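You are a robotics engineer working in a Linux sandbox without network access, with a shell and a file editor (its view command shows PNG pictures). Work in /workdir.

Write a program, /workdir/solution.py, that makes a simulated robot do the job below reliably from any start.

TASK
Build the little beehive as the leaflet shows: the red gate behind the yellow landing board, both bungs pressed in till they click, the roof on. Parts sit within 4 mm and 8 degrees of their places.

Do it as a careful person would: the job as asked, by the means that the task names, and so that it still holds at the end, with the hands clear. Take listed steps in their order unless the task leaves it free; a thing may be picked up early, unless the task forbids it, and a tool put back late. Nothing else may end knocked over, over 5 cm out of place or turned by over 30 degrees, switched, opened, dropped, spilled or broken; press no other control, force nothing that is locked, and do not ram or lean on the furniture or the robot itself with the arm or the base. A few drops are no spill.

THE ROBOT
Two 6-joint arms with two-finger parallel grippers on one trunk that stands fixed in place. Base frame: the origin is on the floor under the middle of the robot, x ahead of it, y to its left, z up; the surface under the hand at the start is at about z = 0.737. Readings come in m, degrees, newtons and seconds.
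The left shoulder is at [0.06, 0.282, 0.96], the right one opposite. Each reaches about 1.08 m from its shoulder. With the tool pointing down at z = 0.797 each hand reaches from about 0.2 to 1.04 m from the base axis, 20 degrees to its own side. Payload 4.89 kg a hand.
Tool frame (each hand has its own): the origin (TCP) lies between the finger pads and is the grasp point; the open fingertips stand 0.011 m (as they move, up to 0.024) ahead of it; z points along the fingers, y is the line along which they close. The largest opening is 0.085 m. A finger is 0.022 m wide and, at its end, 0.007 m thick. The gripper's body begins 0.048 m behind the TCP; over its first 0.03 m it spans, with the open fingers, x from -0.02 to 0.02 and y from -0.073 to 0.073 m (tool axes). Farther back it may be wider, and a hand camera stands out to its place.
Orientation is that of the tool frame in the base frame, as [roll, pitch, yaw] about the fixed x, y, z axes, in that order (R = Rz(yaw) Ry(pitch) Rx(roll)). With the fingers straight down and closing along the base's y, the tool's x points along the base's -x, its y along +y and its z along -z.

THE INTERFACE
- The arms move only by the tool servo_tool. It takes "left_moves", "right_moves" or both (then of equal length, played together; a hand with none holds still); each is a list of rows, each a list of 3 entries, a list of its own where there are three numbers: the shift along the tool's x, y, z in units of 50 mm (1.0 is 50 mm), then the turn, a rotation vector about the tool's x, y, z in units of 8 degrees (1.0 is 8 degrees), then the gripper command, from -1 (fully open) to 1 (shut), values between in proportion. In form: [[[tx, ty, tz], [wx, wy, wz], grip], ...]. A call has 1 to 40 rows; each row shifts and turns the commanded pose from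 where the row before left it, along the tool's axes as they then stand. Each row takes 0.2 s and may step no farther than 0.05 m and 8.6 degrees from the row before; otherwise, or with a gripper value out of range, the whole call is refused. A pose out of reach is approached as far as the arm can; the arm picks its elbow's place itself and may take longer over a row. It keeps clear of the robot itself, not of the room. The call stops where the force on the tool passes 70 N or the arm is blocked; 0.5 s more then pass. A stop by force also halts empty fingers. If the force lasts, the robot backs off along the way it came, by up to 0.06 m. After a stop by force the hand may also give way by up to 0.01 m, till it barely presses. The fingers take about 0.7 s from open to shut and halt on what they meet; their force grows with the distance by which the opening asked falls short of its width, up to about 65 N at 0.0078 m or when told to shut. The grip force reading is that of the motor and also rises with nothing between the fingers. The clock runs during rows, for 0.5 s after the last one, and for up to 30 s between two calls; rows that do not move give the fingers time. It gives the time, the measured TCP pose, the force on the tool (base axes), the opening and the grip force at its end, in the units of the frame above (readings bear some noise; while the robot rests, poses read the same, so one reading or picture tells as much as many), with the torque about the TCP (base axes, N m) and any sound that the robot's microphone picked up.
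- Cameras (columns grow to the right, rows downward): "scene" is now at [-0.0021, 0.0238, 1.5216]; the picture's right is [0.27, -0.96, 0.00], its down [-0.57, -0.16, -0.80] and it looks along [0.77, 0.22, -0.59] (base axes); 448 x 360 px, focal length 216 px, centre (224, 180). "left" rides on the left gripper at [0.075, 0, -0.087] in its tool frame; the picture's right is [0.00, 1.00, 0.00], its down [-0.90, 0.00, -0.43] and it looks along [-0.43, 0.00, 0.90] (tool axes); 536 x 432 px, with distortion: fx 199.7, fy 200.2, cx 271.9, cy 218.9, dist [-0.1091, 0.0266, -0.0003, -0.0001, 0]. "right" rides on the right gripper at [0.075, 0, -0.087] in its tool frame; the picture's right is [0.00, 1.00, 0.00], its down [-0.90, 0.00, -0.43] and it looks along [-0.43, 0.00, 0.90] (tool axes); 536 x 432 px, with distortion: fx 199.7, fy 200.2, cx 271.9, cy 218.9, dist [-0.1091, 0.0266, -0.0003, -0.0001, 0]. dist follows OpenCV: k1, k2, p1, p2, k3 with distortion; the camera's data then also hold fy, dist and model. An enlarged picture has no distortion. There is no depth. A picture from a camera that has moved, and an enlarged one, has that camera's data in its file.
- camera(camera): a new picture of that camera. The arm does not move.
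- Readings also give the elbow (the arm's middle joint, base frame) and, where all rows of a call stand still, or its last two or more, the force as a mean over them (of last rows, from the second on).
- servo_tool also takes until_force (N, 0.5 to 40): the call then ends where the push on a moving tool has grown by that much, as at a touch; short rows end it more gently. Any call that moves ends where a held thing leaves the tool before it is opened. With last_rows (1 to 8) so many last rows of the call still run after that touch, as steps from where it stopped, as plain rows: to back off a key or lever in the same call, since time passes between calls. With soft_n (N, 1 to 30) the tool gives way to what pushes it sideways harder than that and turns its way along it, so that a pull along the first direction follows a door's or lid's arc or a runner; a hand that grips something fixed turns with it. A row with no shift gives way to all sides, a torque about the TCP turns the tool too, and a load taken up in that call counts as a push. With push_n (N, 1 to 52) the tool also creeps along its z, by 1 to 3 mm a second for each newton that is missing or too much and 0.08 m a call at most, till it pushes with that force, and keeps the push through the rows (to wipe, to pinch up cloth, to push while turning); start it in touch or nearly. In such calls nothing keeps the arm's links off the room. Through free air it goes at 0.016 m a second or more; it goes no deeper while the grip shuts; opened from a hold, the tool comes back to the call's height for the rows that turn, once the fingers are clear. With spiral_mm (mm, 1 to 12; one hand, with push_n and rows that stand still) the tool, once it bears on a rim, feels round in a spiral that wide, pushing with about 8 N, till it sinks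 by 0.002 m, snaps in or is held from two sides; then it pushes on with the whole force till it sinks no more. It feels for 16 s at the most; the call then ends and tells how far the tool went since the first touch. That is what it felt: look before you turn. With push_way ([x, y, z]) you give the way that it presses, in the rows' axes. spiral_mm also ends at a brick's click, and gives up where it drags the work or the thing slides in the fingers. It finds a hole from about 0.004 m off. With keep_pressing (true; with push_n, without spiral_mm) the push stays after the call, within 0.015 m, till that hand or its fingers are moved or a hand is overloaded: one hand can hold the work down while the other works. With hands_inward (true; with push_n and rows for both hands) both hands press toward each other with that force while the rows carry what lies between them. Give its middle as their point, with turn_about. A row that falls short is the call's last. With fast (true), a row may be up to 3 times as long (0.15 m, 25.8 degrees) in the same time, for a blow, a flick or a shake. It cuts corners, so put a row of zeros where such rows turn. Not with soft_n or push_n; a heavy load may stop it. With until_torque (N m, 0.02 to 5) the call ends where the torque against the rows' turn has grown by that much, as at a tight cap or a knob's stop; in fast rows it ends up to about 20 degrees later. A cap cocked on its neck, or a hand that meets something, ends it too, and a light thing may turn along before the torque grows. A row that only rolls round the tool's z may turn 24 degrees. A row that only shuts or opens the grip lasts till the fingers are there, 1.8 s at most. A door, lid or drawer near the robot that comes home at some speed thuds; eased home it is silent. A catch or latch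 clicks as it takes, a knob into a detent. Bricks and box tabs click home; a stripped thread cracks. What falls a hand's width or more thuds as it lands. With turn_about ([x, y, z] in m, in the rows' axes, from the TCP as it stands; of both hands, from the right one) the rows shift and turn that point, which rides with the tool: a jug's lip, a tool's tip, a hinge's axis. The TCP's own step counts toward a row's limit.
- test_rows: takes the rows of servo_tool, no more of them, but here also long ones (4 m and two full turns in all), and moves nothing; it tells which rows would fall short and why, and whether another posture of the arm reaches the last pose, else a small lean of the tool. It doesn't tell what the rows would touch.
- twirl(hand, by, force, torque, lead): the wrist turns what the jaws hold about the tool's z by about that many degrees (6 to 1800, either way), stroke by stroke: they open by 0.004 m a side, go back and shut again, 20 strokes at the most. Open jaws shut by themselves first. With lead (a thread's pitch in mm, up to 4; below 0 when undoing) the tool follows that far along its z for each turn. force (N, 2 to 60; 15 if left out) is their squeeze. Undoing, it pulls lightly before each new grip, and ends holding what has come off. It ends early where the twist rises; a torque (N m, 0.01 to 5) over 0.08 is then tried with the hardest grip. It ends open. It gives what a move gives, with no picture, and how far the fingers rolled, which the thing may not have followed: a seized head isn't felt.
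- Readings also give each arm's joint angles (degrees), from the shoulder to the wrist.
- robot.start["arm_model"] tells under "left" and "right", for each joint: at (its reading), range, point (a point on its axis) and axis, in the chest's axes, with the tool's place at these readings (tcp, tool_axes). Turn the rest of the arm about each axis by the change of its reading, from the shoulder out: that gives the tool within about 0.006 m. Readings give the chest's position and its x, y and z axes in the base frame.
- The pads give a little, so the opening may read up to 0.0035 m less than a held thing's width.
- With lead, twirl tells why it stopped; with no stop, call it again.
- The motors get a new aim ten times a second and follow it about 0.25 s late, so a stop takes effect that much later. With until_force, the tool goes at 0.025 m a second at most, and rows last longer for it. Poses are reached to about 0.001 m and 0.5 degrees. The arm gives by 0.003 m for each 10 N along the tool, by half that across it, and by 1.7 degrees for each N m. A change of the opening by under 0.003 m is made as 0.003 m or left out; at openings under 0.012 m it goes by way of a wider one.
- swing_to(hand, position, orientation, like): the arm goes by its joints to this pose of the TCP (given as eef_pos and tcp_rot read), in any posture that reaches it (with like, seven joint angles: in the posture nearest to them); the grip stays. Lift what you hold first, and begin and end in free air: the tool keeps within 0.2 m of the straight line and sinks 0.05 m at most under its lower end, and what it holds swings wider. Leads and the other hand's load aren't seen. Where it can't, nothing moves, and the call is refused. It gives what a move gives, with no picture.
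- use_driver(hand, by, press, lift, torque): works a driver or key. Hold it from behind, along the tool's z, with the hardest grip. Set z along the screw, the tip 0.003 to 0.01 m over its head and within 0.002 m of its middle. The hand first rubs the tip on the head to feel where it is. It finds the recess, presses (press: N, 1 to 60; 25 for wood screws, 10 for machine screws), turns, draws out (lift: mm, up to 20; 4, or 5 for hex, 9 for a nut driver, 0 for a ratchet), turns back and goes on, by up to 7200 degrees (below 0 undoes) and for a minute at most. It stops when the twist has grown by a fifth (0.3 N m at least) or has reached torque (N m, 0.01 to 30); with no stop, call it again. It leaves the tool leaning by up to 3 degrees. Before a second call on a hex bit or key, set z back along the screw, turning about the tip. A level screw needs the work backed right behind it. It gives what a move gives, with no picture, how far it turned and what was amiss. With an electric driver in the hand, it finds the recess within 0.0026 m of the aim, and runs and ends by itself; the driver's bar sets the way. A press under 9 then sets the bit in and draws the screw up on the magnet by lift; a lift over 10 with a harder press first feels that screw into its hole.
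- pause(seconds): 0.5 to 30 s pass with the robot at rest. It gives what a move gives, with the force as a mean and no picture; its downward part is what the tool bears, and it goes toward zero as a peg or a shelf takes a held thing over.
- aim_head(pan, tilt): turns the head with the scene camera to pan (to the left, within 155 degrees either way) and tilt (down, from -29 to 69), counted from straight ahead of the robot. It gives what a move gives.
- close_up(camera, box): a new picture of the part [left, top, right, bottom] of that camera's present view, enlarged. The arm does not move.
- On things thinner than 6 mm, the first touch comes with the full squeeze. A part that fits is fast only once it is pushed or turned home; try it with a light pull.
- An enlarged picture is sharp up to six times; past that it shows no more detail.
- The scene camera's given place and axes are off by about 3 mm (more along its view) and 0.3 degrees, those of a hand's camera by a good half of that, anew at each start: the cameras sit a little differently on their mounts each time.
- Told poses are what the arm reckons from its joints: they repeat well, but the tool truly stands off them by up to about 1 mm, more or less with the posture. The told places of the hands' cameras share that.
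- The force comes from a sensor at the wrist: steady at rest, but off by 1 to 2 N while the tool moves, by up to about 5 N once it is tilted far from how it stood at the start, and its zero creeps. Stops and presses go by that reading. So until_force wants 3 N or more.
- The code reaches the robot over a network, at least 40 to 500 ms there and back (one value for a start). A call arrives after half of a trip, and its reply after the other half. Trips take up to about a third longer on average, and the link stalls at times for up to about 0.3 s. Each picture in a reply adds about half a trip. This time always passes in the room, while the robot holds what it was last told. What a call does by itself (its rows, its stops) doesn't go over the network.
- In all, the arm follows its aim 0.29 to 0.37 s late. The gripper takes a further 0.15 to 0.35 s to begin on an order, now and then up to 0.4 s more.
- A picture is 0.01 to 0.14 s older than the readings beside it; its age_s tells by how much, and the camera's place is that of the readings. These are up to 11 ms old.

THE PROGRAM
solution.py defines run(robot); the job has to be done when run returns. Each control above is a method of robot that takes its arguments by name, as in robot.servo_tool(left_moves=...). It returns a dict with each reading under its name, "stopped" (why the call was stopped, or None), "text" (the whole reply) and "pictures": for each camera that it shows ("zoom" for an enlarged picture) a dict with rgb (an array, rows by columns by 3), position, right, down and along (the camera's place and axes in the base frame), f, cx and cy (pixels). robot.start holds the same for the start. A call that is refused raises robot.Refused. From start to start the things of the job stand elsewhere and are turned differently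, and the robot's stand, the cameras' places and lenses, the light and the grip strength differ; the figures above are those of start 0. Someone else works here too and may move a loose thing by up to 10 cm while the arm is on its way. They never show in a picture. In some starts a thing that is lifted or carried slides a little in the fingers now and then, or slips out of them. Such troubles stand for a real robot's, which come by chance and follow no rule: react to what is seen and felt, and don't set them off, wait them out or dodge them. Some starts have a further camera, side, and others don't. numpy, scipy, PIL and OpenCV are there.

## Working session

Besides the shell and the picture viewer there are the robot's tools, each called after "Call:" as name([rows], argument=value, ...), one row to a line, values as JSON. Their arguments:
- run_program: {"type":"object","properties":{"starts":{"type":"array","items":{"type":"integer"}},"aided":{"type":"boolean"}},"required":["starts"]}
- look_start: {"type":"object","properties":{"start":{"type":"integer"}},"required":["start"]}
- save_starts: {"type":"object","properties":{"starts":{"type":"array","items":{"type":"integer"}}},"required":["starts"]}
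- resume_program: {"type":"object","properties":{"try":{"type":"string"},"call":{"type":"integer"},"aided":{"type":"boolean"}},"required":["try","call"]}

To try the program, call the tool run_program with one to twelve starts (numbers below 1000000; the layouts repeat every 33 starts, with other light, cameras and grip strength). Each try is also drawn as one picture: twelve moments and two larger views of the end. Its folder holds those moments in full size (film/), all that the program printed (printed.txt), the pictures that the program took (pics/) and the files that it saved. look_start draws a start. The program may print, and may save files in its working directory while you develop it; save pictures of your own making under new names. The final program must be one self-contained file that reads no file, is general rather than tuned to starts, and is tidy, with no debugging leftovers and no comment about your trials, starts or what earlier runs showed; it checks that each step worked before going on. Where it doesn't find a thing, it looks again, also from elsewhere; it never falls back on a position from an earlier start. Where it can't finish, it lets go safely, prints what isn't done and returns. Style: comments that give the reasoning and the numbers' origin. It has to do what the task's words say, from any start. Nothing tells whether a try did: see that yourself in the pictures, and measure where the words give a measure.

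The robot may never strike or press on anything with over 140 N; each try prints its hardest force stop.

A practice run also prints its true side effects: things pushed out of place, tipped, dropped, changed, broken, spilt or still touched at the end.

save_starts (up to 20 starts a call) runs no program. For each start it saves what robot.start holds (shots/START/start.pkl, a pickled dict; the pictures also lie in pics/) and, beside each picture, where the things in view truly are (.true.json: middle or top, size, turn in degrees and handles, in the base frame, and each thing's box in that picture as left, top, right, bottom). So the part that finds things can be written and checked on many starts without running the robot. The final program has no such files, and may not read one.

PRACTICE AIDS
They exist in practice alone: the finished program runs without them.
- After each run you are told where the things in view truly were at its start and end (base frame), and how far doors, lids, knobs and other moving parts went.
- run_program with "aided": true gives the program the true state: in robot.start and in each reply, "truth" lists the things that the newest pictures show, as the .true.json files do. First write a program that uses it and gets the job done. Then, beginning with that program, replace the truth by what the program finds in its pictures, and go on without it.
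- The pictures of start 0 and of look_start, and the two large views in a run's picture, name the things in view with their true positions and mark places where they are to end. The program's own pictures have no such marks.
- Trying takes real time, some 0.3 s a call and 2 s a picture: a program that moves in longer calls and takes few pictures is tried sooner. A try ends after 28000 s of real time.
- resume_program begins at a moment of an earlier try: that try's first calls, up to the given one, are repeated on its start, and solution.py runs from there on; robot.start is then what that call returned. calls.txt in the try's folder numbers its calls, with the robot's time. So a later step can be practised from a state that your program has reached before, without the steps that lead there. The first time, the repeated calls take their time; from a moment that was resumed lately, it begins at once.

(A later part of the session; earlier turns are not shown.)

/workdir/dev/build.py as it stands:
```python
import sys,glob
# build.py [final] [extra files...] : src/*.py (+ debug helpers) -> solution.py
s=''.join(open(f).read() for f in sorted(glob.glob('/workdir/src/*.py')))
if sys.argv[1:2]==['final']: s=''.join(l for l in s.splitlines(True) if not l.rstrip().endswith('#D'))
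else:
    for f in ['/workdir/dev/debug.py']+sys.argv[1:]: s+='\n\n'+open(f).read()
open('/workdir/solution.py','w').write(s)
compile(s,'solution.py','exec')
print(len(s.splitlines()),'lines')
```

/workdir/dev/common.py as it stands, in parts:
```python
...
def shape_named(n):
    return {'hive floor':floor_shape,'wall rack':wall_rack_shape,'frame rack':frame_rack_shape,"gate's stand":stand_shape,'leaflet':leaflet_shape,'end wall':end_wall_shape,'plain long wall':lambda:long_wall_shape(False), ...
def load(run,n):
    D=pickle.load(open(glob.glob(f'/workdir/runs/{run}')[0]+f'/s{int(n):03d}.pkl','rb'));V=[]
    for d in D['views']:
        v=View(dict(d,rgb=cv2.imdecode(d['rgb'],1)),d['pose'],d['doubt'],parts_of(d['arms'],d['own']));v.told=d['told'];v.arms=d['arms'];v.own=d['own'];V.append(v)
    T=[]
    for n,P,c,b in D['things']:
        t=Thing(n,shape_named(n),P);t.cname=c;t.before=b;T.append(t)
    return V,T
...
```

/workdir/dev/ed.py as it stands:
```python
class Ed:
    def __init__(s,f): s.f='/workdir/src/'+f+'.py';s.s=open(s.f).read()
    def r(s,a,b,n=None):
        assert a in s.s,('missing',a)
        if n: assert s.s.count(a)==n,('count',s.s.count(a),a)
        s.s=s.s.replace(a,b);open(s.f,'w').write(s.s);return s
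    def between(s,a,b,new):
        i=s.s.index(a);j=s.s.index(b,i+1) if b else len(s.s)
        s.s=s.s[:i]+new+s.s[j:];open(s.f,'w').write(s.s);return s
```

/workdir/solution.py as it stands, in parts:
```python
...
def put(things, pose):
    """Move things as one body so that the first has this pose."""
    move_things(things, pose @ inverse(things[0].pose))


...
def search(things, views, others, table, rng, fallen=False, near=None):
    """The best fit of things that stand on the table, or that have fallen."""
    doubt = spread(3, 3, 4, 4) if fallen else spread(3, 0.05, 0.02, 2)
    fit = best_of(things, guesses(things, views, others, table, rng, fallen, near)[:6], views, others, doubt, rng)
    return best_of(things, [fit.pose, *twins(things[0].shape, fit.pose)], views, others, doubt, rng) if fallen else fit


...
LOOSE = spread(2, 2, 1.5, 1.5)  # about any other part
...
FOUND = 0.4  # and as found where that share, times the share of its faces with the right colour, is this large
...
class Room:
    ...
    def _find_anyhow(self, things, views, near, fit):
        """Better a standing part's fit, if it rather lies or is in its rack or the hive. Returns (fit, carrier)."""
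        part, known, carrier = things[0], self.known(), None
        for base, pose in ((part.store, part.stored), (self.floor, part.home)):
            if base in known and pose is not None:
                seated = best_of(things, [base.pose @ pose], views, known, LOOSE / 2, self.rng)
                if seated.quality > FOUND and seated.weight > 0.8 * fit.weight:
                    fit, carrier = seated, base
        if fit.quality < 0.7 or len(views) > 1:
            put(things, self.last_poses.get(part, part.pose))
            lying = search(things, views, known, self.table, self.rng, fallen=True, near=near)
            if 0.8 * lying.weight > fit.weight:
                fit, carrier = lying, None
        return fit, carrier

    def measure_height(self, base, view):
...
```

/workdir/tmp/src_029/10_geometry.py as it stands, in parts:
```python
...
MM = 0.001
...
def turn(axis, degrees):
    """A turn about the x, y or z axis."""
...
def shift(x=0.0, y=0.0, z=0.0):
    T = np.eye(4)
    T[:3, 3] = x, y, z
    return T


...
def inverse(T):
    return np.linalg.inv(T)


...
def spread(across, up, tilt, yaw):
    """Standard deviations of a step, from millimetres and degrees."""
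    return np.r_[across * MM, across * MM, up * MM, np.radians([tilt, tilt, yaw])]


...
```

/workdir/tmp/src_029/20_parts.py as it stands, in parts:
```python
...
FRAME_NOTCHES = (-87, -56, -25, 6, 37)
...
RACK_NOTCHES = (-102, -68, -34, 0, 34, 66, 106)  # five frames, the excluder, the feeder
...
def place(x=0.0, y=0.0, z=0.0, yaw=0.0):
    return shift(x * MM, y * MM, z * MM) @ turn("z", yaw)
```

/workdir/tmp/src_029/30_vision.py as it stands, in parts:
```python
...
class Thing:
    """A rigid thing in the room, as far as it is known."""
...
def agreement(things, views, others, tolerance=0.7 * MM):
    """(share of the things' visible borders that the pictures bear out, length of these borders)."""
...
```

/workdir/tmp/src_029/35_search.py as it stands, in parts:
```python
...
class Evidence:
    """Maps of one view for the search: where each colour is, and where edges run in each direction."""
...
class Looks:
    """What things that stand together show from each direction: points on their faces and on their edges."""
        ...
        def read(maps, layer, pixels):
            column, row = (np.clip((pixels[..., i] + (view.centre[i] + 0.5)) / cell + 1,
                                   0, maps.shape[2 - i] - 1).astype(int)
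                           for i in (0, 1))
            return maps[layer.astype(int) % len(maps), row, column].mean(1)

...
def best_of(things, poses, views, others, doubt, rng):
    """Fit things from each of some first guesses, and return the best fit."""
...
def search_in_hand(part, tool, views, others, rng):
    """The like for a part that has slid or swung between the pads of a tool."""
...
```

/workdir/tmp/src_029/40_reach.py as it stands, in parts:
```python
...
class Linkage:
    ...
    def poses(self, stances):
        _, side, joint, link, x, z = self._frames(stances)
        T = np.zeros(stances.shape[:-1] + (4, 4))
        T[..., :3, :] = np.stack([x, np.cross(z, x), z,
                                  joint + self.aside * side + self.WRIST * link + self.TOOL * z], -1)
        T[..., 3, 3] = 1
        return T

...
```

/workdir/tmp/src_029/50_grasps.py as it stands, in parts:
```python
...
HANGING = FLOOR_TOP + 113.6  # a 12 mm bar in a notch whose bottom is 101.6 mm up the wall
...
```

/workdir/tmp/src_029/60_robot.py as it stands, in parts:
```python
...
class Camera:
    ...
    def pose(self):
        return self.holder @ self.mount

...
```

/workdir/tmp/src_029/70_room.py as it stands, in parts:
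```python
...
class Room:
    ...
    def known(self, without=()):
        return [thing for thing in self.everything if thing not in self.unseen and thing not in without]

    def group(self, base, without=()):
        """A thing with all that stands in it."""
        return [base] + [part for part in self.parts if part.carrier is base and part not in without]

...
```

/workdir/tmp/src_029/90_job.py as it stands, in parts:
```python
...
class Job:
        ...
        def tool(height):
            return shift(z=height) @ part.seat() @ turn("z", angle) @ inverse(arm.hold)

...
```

```bash
cd /workdir && cat > tmp/e18.py <<'EOF'
exec(open('/workdir/dev/ed.py').read())
e=Ed('35_search')
e.between('def search_in_hand(',None,'''def search_among(part, poses, views, others, rng):
    """The best fit of a part that is near one of some thousands of poses."""
    looks = Looks([part], rng)
    scores = sum(looks.scores(poses[:, :3, :3], poses[:, :3] @ np.r_[looks.middle, 1], Evidence(view, others), 2.5 * MM)
                 for view in views)
    return best_of([part], poses[np.argsort(-scores)[[0, 3, 10, 30]]], views, others, spread(2, 2, 2, 2), rng)


def slid_poses(pose, tool):
    """The poses to which a part may have slid or swung between the pads of a tool."""
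    slides = np.arange(-24, 25, 3) * MM
    swung = np.array([turn("y", angle) @ inverse(tool) @ pose for angle in range(-60, 61, 3)])
    return np.concatenate([tool @ shift(x, 0, z) @ swung for x in slides for z in slides])


def perched_poses(pose):
    """The poses of a hanging part that has fallen on the teeth, up to 13 mm high, beside its notches."""
    turned = np.array([turn("z", yaw) @ turn("x", roll) for yaw in range(-12, 13, 2) for roll in range(-6, 7, 3)])
    return np.concatenate([pose @ place(x, 0, z) @ turned for x in range(-36, 37, 3) for z in range(0, 14, 4)])
''')
e=Ed('70_room')
e.r('''            part.pose = search_in_hand(part, part.carrier.pose, views, self.known([part]), self.rng).pose
''','''            poses = slid_poses(expected, part.carrier.pose)
            part.pose = search_among(part, poses, views, self.known([part]), self.rng).pose
''')
e.r('''            share, fitted, part.pose = agreement([part], views, known)[0], part.pose, expected
''','''            share, fitted = agreement([part], views, known)[0], part.pose
''')
EOF
python3 tmp/e18.py; sed -n '/^class Looks/,/def scores/p' src/35_search.py
cat > dev/perch.py <<'EOF'
exec(open('/workdir/dev/common.py').read())
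def note(*a):pass
C=[('029_start213',n,'excluder') for n in (51,52,80,83,87)]+[('014_start17',45,'frame'),('015_start52',51,'frame'),('015_start52',58,'excluder'),('015_start52',61,'excluder')]
import re
for f in sorted(glob.glob('/workdir/runs/0[12][589]_*/log.txt')):
    for m in re.finditer(r"find (excluder|frame|feeder) True \S+ fallen None \[([^\]]*)\](?:.*\n)+?.*snap (\d+) stock",open(f).read()):
        c=(f.split('/')[-2],int(m.group(3)),m.group(1))
        if c not in C:C.append(c)
for run,n,name in C[:22]:
    V,T=load(run,n);T=[t for t in T if not(t.name==name and t.cname is None)];g=Thing(name,shape_named(name),place());o=[]
    N={t.name:t for t in T}
    if 'frame rack' not in N or 'hive floor' not in N:continue
    nh=sum(t.name=='frame' and t.cname=='hive floor' for t in T)
    free=[x for x in RACK_NOTCHES[:5] if all(np.linalg.norm((N['frame rack'].pose@place(x,0,126))[:3,3]-t.pose[:3,3])>.01 for t in T)]
    for P in (N['frame rack'].pose@place({'excluder':66,'feeder':106,'frame':free[-1]}[name],0,126),N['hive floor'].pose@place({'excluder':57.8,'feeder':81.2,'frame':FRAME_NOTCHES[min(nh,4)]}[name],0,HANGING)):
        g.pose=P;t0=time.time();f=search_among(g,perched_poses(P),V,T,np.random.default_rng(0))
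        o.append(f'{f.quality:.2f}/{f.weight:.2f} '+(str(((inverse(P)@f.pose)[:3,3]*1000).round()) if f.quality>.4 else ''))
    print(run,n,name,*o,round(time.time()-t0,1))
EOF
OMP_NUM_THREADS=1 python3 dev/perch.py
```

```text
class Looks:
    """What things that stand together show from each direction: points on their faces and on their edges."""

    COUNT = 64
    _turns = np.arange(300) * np.pi * (3 - np.sqrt(5))  # the golden angle spreads directions evenly
    _heights = np.linspace(-0.997, 0.997, 300)
    DIRECTIONS = np.c_[np.sqrt(1 - _heights ** 2) * np.cos(_turns),
                       np.sqrt(1 - _heights ** 2) * np.sin(_turns), _heights]

    def __init__(self, things, rng):
        back = inverse(things[0].pose)
        self.things = [Thing(t.name, t.shape, back @ t.pose) for t in things]
        corners = np.vstack([t.corners for t in self.things])
        self.corners = corners[ConvexHull(corners).vertices]
        self.middle = (corners.min(0) + corners.max(0)) / 2
        self.radius = np.linalg.norm(corners - self.middle, axis=1).max()
        self.rng = rng
        # Per direction and sample: a face point, its colour, an edge point, and a point 1 mm along that edge.
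        self.samples = np.full((len(self.DIRECTIONS), self.COUNT, 10), np.nan, np.float32)
        self.breadths = np.zeros(len(self.DIRECTIONS))

    def heights(self, turns):
        """For each turn: how far the middle is then above the lowest corner."""
        return -(turns[:, 2] @ (self.corners - self.middle).T).min(1)

    def _learn(self, direction):
        eye = self.middle + 0.8 * self.DIRECTIONS[direction]
        view = View({"rgb": np.zeros((32, 32, 3)), "f": 10, "cx": 16, "cy": 16},
                    pose_of(frame_along(self.middle - eye), eye), None)
        faces, colours = face_points(self.things, eye, (), self.rng)
        found = outlines(self.things, [view], ())
        points = np.vstack([o.points for o in found])
        ahead = points + MM * np.vstack([o.thing.shape.tangents[o.index] @ o.thing.pose[:3, :3].T for o in found])
        shares = np.cumsum(np.concatenate([o.weights * np.sqrt(o.lengths) for o in found]))
        picks = np.searchsorted(shares, (np.arange(self.COUNT) + 0.5) / self.COUNT * shares[-1])
        self.samples[direction] = np.c_[np.resize(np.c_[faces, colours], (self.COUNT, 4)), points[picks], ahead[picks]]
        self.breadths[direction] = ConvexHull(self.corners @ view.pose[:3, :2]).volume / self.radius ** 2

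    def scores(self, turns, middles, evidence, tolerance):
029_start213 51 excluder 0.68/0.63 [9. 1. 5.] 0.35/0.05  0.8
029_start213 52 excluder 0.91/0.37 [ 8.  5. -3.] 0.00/0.00  0.7
029_start213 80 excluder 0.88/1.07 [ 9. -0.  6.] 0.23/0.03  0.8
029_start213 83 excluder 0.69/0.65 [9. 0. 5.] 0.05/0.00  0.7
029_start213 87 excluder 0.90/1.04 [9. 0. 5.] 0.20/0.03  0.8
014_start17 45 frame 0.15/0.02  0.39/0.04  0.6
015_start52 51 frame 0.22/0.08  0.18/0.01  0.7
015_start52 58 excluder 0.05/0.00  0.49/0.28 [24. -6. 11.] 0.9
015_start52 61 excluder 0.04/0.00  0.51/0.31 [23. -6. 16.] 0.9
015_start33 75 feeder 0.00/0.00  0.00/0.00  0.9
015_start50 44 frame 0.00/0.00  0.05/0.00  0.9
015_start52 40 frame 0.00/0.00  0.26/0.04  1.0
019_start132 32 frame 0.00/0.00  0.05/0.00  0.9
019_start132 51 frame 0.32/0.05  0.23/0.08  0.9
019_start132 61 excluder 0.11/0.00  0.96/0.99 [-10.  -1.  13.] 0.8
019_start134 48 frame 0.00/0.00  0.40/0.27  0.9
019_start136 56 excluder 0.17/0.04  0.08/0.00  0.8
019_start138 40 frame 0.00/0.00  0.00/0.00  0.8
019_start138 53 frame 0.29/0.14  0.15/0.00  0.7
019_start138 64 feeder 0.65/0.62 [-46.   0.   8.] 0.00/0.00  0.8
019_start143 44 frame 0.28/0.12  0.15/0.01  0.8
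019_start143 56 feeder 0.00/0.00  0.11/0.01  0.9
```

```bash
cd /workdir && cat > tmp/e19.py <<'EOF'
exec(open('/workdir/dev/ed.py').read())
e=Ed('70_room')
e.between('''        for base, pose in ((part.store, part.stored), (self.floor, part.home)):''','''        return fit, carrier
''','''        seats = {base: base.pose @ pose for base, pose in ((part.store, part.stored), (self.floor, part.home))
                 if base in known and pose is not None}
        for base, pose in seats.items():
            seated = best_of(things, [pose], views, known, LOOSE / 2, self.rng)
            if seated.quality > FOUND and seated.weight > 0.8 * fit.weight:
                fit, carrier = seated, base
        if fit.quality < 0.7 or len(views) > 1:
            put(things, self.last_poses.get(part, part.pose))
            lying = search(things, views, known, self.table, self.rng, fallen=True, near=near)
            for pose in seats.values() if part.hangs else ():
                perched = search_among(part, perched_poses(pose), views, known, self.rng)
                if perched.quality > FOUND + 0.2 and perched.weight > lying.weight:  # many edges there suit by chance
                    lying = perched
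            if 0.8 * lying.weight > fit.weight:
                fit, carrier = lying, None
''')
EOF
python3 tmp/e19.py && python3 dev/build.py final && awk 'length>120' solution.py; grep -nE "note\(|snap\(|moved\(|studied\(|open\(|pickle|#D|search_in_hand" solution.py; python3 -m pyflakes solution.py 2>&1 | head; cat dev/slips.py; cat dev/drops.py
```

```text
2709 lines
python3.13: No module named pyflakes

_run=run
class _Proxy:
    def __init__(s,r):
        s.r=r;s.job=None;s.todo=s.left=None
        s.rng=np.random.default_rng(int(abs(sum(r.start['left_eef_pos'])+r.start['pictures']['scene']['rgb'].mean())*1e4))
    def __getattr__(s,k):return getattr(s.r,k)
    def servo_tool(s,**k):
        key='left_moves' if 'left_moves' in k else 'right_moves';rows=k[key];arm=s.job.body.arms[key[0]=='r']
        if s.todo is not None and arm.held is s.todo:
            if s.left is None:s.left=s.rng.uniform(.015,.06)
            d=np.cumsum([np.linalg.norm(r[0])*.05 for r in rows])
            if d[-1]<s.left:
                s.left-=d[-1];return s.r.servo_tool(**k)
            n=int(np.searchsorted(d,s.left));s.todo=s.left=None;g=max(-1,float(1-2*(arm.width+.008)/WIDEST))
            note('DROP at row',n,'of',len(rows))
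            s.r.servo_tool(**{key:rows[:n]+[[a,b,g] for a,b,_ in rows[n:n+1]]})
            s.r.servo_tool(**{key:[[[0,0,0],[0,0,0],g]]*3})
            s.r.servo_tool(**{key:[[[0,0,-.7],[0,0,0],g]]})
            return s.r.servo_tool(**{key:[[[0,0,0],[0,0,0],1]]*3})
        return s.r.servo_tool(**k)
ATTEMPTS=5
_lo,_lr=Job.look_over,Job.look_round
def look_over(self,p):
    self._n+=1
    if self._n<=2:_lo(self,p)
def look_round(self):
    self._n=0;_lr(self)
Job.look_over,Job.look_round=look_over,look_round
def run(robot):
    p=_Proxy(robot);job=p.job=Job(p);job.get_ready();job.persist(job.survey)
    for step in STEPS:
        note('=====',job.done,step[0]);part=job.room.assign(*step)
        p.todo=part if p.rng.random()<_PD[job.done] else None
        if p.todo:print('drop',job.done,step[0])
        try:job.persist(job.put_in,part)
        except Setback:
            print('FAILED',job.done);note('FAILED')
            if job.done in(2,3) or job.done>11:break
            if part in job.room.unseen:
                job.room.unseen.discard(part);job.room.everything.remove(part);part.carrier=job.room.trunk
        job.done+=1
    job.withdraw()
_PD=[.8,.8,.7,.7,.8,.2,.1,.1,.1,.3,.5,.5,.3,.3,.3,.3]

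_run=run
class _Proxy:
    def __init__(s,r):
        s.r=r;s.job=None;s.todo=None
        s.rng=np.random.default_rng(int(abs(sum(r.start['left_eef_pos'])+r.start['pictures']['scene']['rgb'].mean())*1e4))
    def __getattr__(s,k):return getattr(s.r,k)
    def servo_tool(s,**k):
        key='left_moves' if 'left_moves' in k else 'right_moves';rows=k[key];arm=s.job.body.arms[key[0]=='r']
        if s.todo is not None and arm.held is s.todo and len(k)==1 and len(rows)>5:
            s.todo=None;n=int(s.rng.integers(0,len(rows)-2));g=max(-1,float(1-2*(arm.width+.012)/WIDEST))
            note('DROP at row',n,'of',len(rows))
            s.r.servo_tool(**{key:rows[:n]+[[a,b,g] for a,b,_ in rows[n:n+1]]})
            s.r.servo_tool(**{key:[[[0,0,0],[0,0,0],g]]*3})
            s.r.servo_tool(**{key:[[[0,0,-.7],[0,0,0],g]]})
            return s.r.servo_tool(**{key:[[[0,0,0],[0,0,0],1]]*3})
        return s.r.servo_tool(**k)
ATTEMPTS=5
_lo,_lr=Job.look_over,Job.look_round
def look_over(self,p):
    self._n+=1
    if self._n<=2:_lo(self,p)
def look_round(self):
    self._n=0;_lr(self)
Job.look_over,Job.look_round=look_over,look_round
def run(robot):
    p=_Proxy(robot);job=p.job=Job(p);job.get_ready();job.persist(job.survey)
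    for step in STEPS:
        note('=====',job.done,step[0]);part=job.room.assign(*step)
        p.todo=part if p.rng.random()<_PD[job.done] else None
        if p.todo:print('drop',job.done,step[0])
        try:job.persist(job.put_in,part)
        except Setback:
            print('FAILED',job.done);note('FAILED')
            if job.done<4 or job.done>11:break
            if part in job.room.unseen:
                job.room.unseen.discard(part);job.room.everything.remove(part);part.carrier=job.room.trunk
        job.done+=1
    job.withdraw()
_PD=[.1,.1,.15,.15,.5,.1,.1,.3,.3,.5,.5,.5,.4,.4,.5,.6]
```

```bash
cd /workdir && echo "_PD=[0,0,0,0,0,.5,.3,.3,.3,.5,1,1,0,0,0,0]" > tmp/pd.py && python3 dev/build.py dev/slips.py tmp/pd.py
```

```text
2824 lines
```

Call:
run_program(starts=[246,231,239])

```text
start 246: the program ran to its end; ended at 986 s after 512 calls; force stops 0; side effects: none; picture: runs/030_start246/film.png
truly, at the start (base frame, m): hive floor middle [0.869, 0.107, 0.81], turned -5.0 degrees; end wall middle [0.674, -0.068, 0.804], turned -83.0 degrees; end wall middle [0.69, -0.204, 0.804], turned -83.0 degrees; plain long wall middle [0.637, -0.141, 0.804], turned -83.0 degrees; numbered long wall middle [0.589, -0.147, 0.804], turned -83.0 degrees; entrance gate middle [0.676, 0.059, 0.792], turned -71.0 degrees; wax frame middle [0.942, -0.069, 0.816], turned -116.0 degrees; wax frame middle [0.927, -0.099, 0.816], turned -116.0 degrees; wax frame middle [0.912, -0.13, 0.816], turned -116.0 degrees; wax frame middle [0.897, -0.16, 0.816], turned -116.0 degrees; wax frame middle [0.882, -0.191, 0.816], turned -116.0 degrees; queen excluder middle [0.868, -0.219, 0.81], turned -116.0 degrees; syrup feeder middle [0.85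, -0.255, 0.816], turned -116.0 degrees; crown board middle [0.743, 0.438, 0.751], turned 88.0 degrees; hive roof middle [0.94, 0.422, 0.78], turned -94.0 degrees; cork bung middle [0.713, 0.208, 0.749], turned -105.0 degrees
truly, at the end (base frame, m): hive floor middle [0.873, 0.107, 0.81], turned 22.0 degrees; end wall middle [0.763, 0.078, 0.815], turned -68.0 degrees; end wall middle [0.973, 0.165, 0.815], turned -68.0 degrees; plain long wall middle [0.844, 0.177, 0.814], turned 22.0 degrees; numbered long wall middle [0.891, 0.06, 0.814], turned 22.0 degrees; entrance gate middle [0.86, 0.034, 0.802], turned 22.0 degrees; wax frame middle [0.872, 0.123, 0.822], turned -158.0 degrees; wax frame middle [0.901, 0.135, 0.822], turned -158.0 degrees; queen excluder middle [0.921, 0.142, 0.816], turned -158.0 degrees; syrup feeder middle [0.942, 0.15, 0.822], turned -158.0 degrees; crown board middle [0.868, 0.121, 0.884], turned -158.0 degrees; hive roof middle [0.868, 0.122, 0.904], turned -158.0 degrees; cork bung middle [0.937, 0.149, 0.883], turned -83.0 degrees; cork bung middle [0.798, 0.092, 0.883], turned 49.0 degrees
drop 9 frame
Setback: the frame slipped out of the fingers
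drop 10 excluder
Setback: the excluder slipped out of the fingers
drop 11 feeder
Setback: the feeder slipped out of the fingers

start 231: the program ran to its end; ended at 949 s after 486 calls; force stops 0; side effects: none; picture: runs/030_start231/film.png
truly, at the start (base frame, m): hive floor middle [0.782, 0.174, 0.802], turned -88.0 degrees; end wall middle [0.682, -0.053, 0.797], turned -79.0 degrees; end wall middle [0.707, -0.186, 0.797], turned -79.0 degrees; plain long wall middle [0.651, -0.128, 0.797], turned -79.0 degrees; numbered long wall middle [0.602, -0.137, 0.797], turned -79.0 degrees; entrance gate middle [0.637, 0.066, 0.784], turned -68.0 degrees; wax frame middle [0.889, -0.007, 0.808], turned -91.0 degrees; wax frame middle [0.888, -0.041, 0.808], turned -91.0 degrees; wax frame middle [0.888, -0.075, 0.808], turned -91.0 degrees; wax frame middle [0.887, -0.109, 0.808], turned -91.0 degrees; wax frame middle [0.887, -0.143, 0.808], turned -91.0 degrees; queen excluder middle [0.886, -0.175, 0.802], turned -91.0 degrees; syrup feeder middle [0.886, -0.215, 0.808], turned -91.0 degrees; crown board middle [0.592, 0.485, 0.743], turned -84.0 degrees; hive roof middle [0.824, 0.52, 0.773], turned -79.0 degrees; cork bung middle [0.631, 0.314, 0.741], turned -86.0 degrees
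truly, at the end (base frame, m): hive floor middle [0.783, 0.175, 0.802], turned -88.0 degrees; end wall middle [0.795, 0.29, 0.807], turned -178.0 degrees; end wall middle [0.801, 0.061, 0.807], turned 2.0 degrees; plain long wall middle [0.859, 0.178, 0.807], turned -88.0 degrees; numbered long wall middle [0.733, 0.174, 0.807], turned -88.0 degrees; entrance gate middle [0.718, 0.214, 0.794], turned -88.0 degrees; wax frame middle [0.796, 0.232, 0.814], turned -88.0 degrees; wax frame middle [0.797, 0.202, 0.814], turned -88.0 degrees; wax frame middle [0.798, 0.171, 0.814], turned -88.0 degrees; wax frame middle [0.798, 0.14, 0.814], turned -88.0 degrees; queen excluder middle [0.799, 0.119, 0.808], turned -88.0 degrees; syrup feeder middle [0.801, 0.095, 0.814], turned -88.0 degrees; crown board middle [0.798, 0.176, 0.876], turned 92.0 degrees; hive roof middle [0.798, 0.177, 0.896], turned 92.0 degrees; cork bung middle [0.801, 0.101, 0.876], turned 153.0 degrees; cork bung middle [0.795, 0.251, 0.875], turned -91.0 degrees
drop 5 frame
Setback: the frame slipped out of the fingers
drop 10 excluder
Setback: the excluder slipped out of the fingers
drop 11 feeder
Setback: the feeder slipped out of the fingers

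start 239: the program ran to its end; ended at 965 s after 543 calls; force stops 0; side effects: none; picture: runs/030_start239/film.png
truly, at the start (base frame, m): hive floor middle [0.803, 0.175, 0.802], turned -84.0 degrees; end wall middle [0.686, -0.114, 0.796], turned -93.0 degrees; end wall middle [0.678, -0.249, 0.796], turned -93.0 degrees; plain long wall middle [0.637, -0.179, 0.796], turned -93.0 degrees; numbered long wall middle [0.588, -0.176, 0.796], turned -93.0 degrees; entrance gate middle [0.617, 0.07, 0.784], turned -120.0 degrees; wax frame middle [0.923, -0.061, 0.808], turned -104.0 degrees; wax frame middle [0.914, -0.094, 0.808], turned -104.0 degrees; wax frame middle [0.906, -0.127, 0.808], turned -104.0 degrees; wax frame middle [0.898, -0.16, 0.808], turned -104.0 degrees; wax frame middle [0.89, -0.193, 0.808], turned -104.0 degrees; queen excluder middle [0.882, -0.224, 0.802], turned -104.0 degrees; syrup feeder middle [0.872, -0.263, 0.808], turned -104.0 degrees; crown board middle [0.559, 0.519, 0.743], turned -80.0 degrees; hive roof middle [0.787, 0.517, 0.772], turned -86.0 degrees; cork bung middle [0.663, 0.17, 0.741], turned -89.0 degrees
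truly, at the end (base frame, m): hive floor middle [0.803, 0.176, 0.802], turned -84.0 degrees; end wall middle [0.806, 0.292, 0.807], turned -174.0 degrees; end wall middle [0.829, 0.065, 0.807], turned -174.0 degrees; plain long wall middle [0.878, 0.185, 0.806], turned -84.0 degrees; numbered long wall middle [0.753, 0.172, 0.806], turned -84.0 degrees; entrance gate middle [0.736, 0.211, 0.794], turned -84.0 degrees; wax frame middle [0.814, 0.204, 0.814], turned -84.0 degrees; wax frame middle [0.818, 0.173, 0.814], turned -84.0 degrees; wax frame middle [0.821, 0.143, 0.814], turned -84.0 degrees; queen excluder middle [0.822, 0.121, 0.808], turned -84.0 degrees; syrup feeder middle [0.825, 0.098, 0.814], turned -84.0 degrees; crown board middle [0.817, 0.179, 0.876], turned -85.0 degrees; hive roof middle [0.817, 0.178, 0.896], turned 96.0 degrees; cork bung middle [0.81, 0.253, 0.875], turned -79.0 degrees; cork bung middle [0.824, 0.104, 0.875], turned 124.0 degrees
drop 5 frame
Setback: the frame slipped out of the fingers
drop 9 frame
Setback: the frame slipped out of the fingers
drop 10 excluder
Setback: the excluder slipped out of the fingers
drop 11 feeder
Setback: the feeder slipped out of the fingers
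```

```bash
cd /workdir && python3 dev/build.py final && wc -l solution.py && awk 'length>120' solution.py | head; grep -nE "note\(|snap\(|moved\(|studied\(|open\(|pickle|#D" solution.py | head; python3 -c "import ast;ast.parse(open('solution.py').read());print('ok')"; python3 -m pyflakes solution.py 2>&1 | head; ls; ls runs 2>/dev/null | tail
```

```text
2709 lines
2709 solution.py
ok
python3.13: No module named pyflakes
dev
mont.py
pics
runs
shots
solution.py
src
start0
tmp
028_start170
029_start170
029_start203
029_start212
029_start213
029_start215
029_start217
030_start231
030_start239
030_start246
```

```bash
cd /workdir && grep -niE "trial|tries|try [0-9]|start [0-9]|earlier run|practice|debug|truth|aided|TODO|XXX" solution.py | head -30; sed -n 1,80p solution.py
```

```text
240:    def entries(self, eye, points):
254:            hidden[near] = (self.entries(eye, points[near]) < 1).any(1)
918:    entries = np.hstack([t.shape.entries(apply(inverse(t.pose), eye), apply(inverse(t.pose), aims)) for t in things])
919:    colours = np.array([COLOURS.index(solid.colour) for t in things for solid in t.shape.solids])[entries.argmin(1)]
920:    seen = np.isfinite(entries.min(1))
921:    points = eye + (aims - eye) * np.where(seen, entries.min(1), 1)[:, None]
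945:    shares = [thing.shape.entries(apply(inverse(thing.pose), eye), apply(inverse(thing.pose), feet)).min(1)
"""Build the little beehive in the order of its leaflet: walls, gate, frames,
excluder, feeder, crown board, bungs, roof.

The cameras give no depth, and the grooves leave only about a millimetre of
play. So every part is described as a solid shape, and its edges are fitted to
pictures from the head and the hands together. Each step then goes:

  1. plan a grasp that both takes the part and puts it in, with a hand-over
     where one arm cannot do both;
  2. look at the part from just above it, since it may have been moved, and
     take it; the fingers' opening tells whether it is held;
  3. look at part and seat together, since it may have slid in the fingers,
     line them up, and let it down by feel;
  4. look at how it sits, and press it home if need be; a bung has to click.

A step that fails raises a Setback. The table is then searched again, also for
parts that have fallen over, and the step is planned anew. The class Job at the
end of the file ties this together.
"""

import collections
import functools
import heapq
import itertools

import cv2
import numpy as np
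from scipy import ndimage
from scipy.spatial import ConvexHull
from scipy.spatial.transform import Rotation

MM = 0.001
UP = np.array([0.0, 0.0, 1.0])


# ----------------------------------------------------------------------------
# Poses (4 x 4 matrices, metres; angles in degrees unless said otherwise)
# ----------------------------------------------------------------------------

def turn(axis, degrees):
    """A turn about the x, y or z axis."""
    i = "xyz".index(axis)
    j, k = (i + 1) % 3, (i + 2) % 3
    c, s = np.cos(np.radians(degrees)), np.sin(np.radians(degrees))
    T = np.eye(4)
    T[j, j], T[j, k], T[k, j], T[k, k] = c, -s, s, c
    return T


def shift(x=0.0, y=0.0, z=0.0):
    T = np.eye(4)
    T[:3, 3] = x, y, z
    return T


def pose_of(R, p):
    T = np.eye(4)
    T[:3, :3], T[:3, 3] = R, p
    return T


def inverse(T):
    return np.linalg.inv(T)


def apply(T, points):
    return np.asarray(points) @ T[:3, :3].T + T[:3, 3]


def unit(v):
    return v / np.maximum(np.linalg.norm(v, axis=-1, keepdims=True), 1e-12)


def dots(a, b):
    return np.einsum("...i,...i->...", a, b)


def frame_along(z, x=(0.6, 0.8, 0.01)):
    """A rotation matrix with this z axis, and its x axis as near as may be to the one given."""
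    z = unit(np.asarray(z, float))
```

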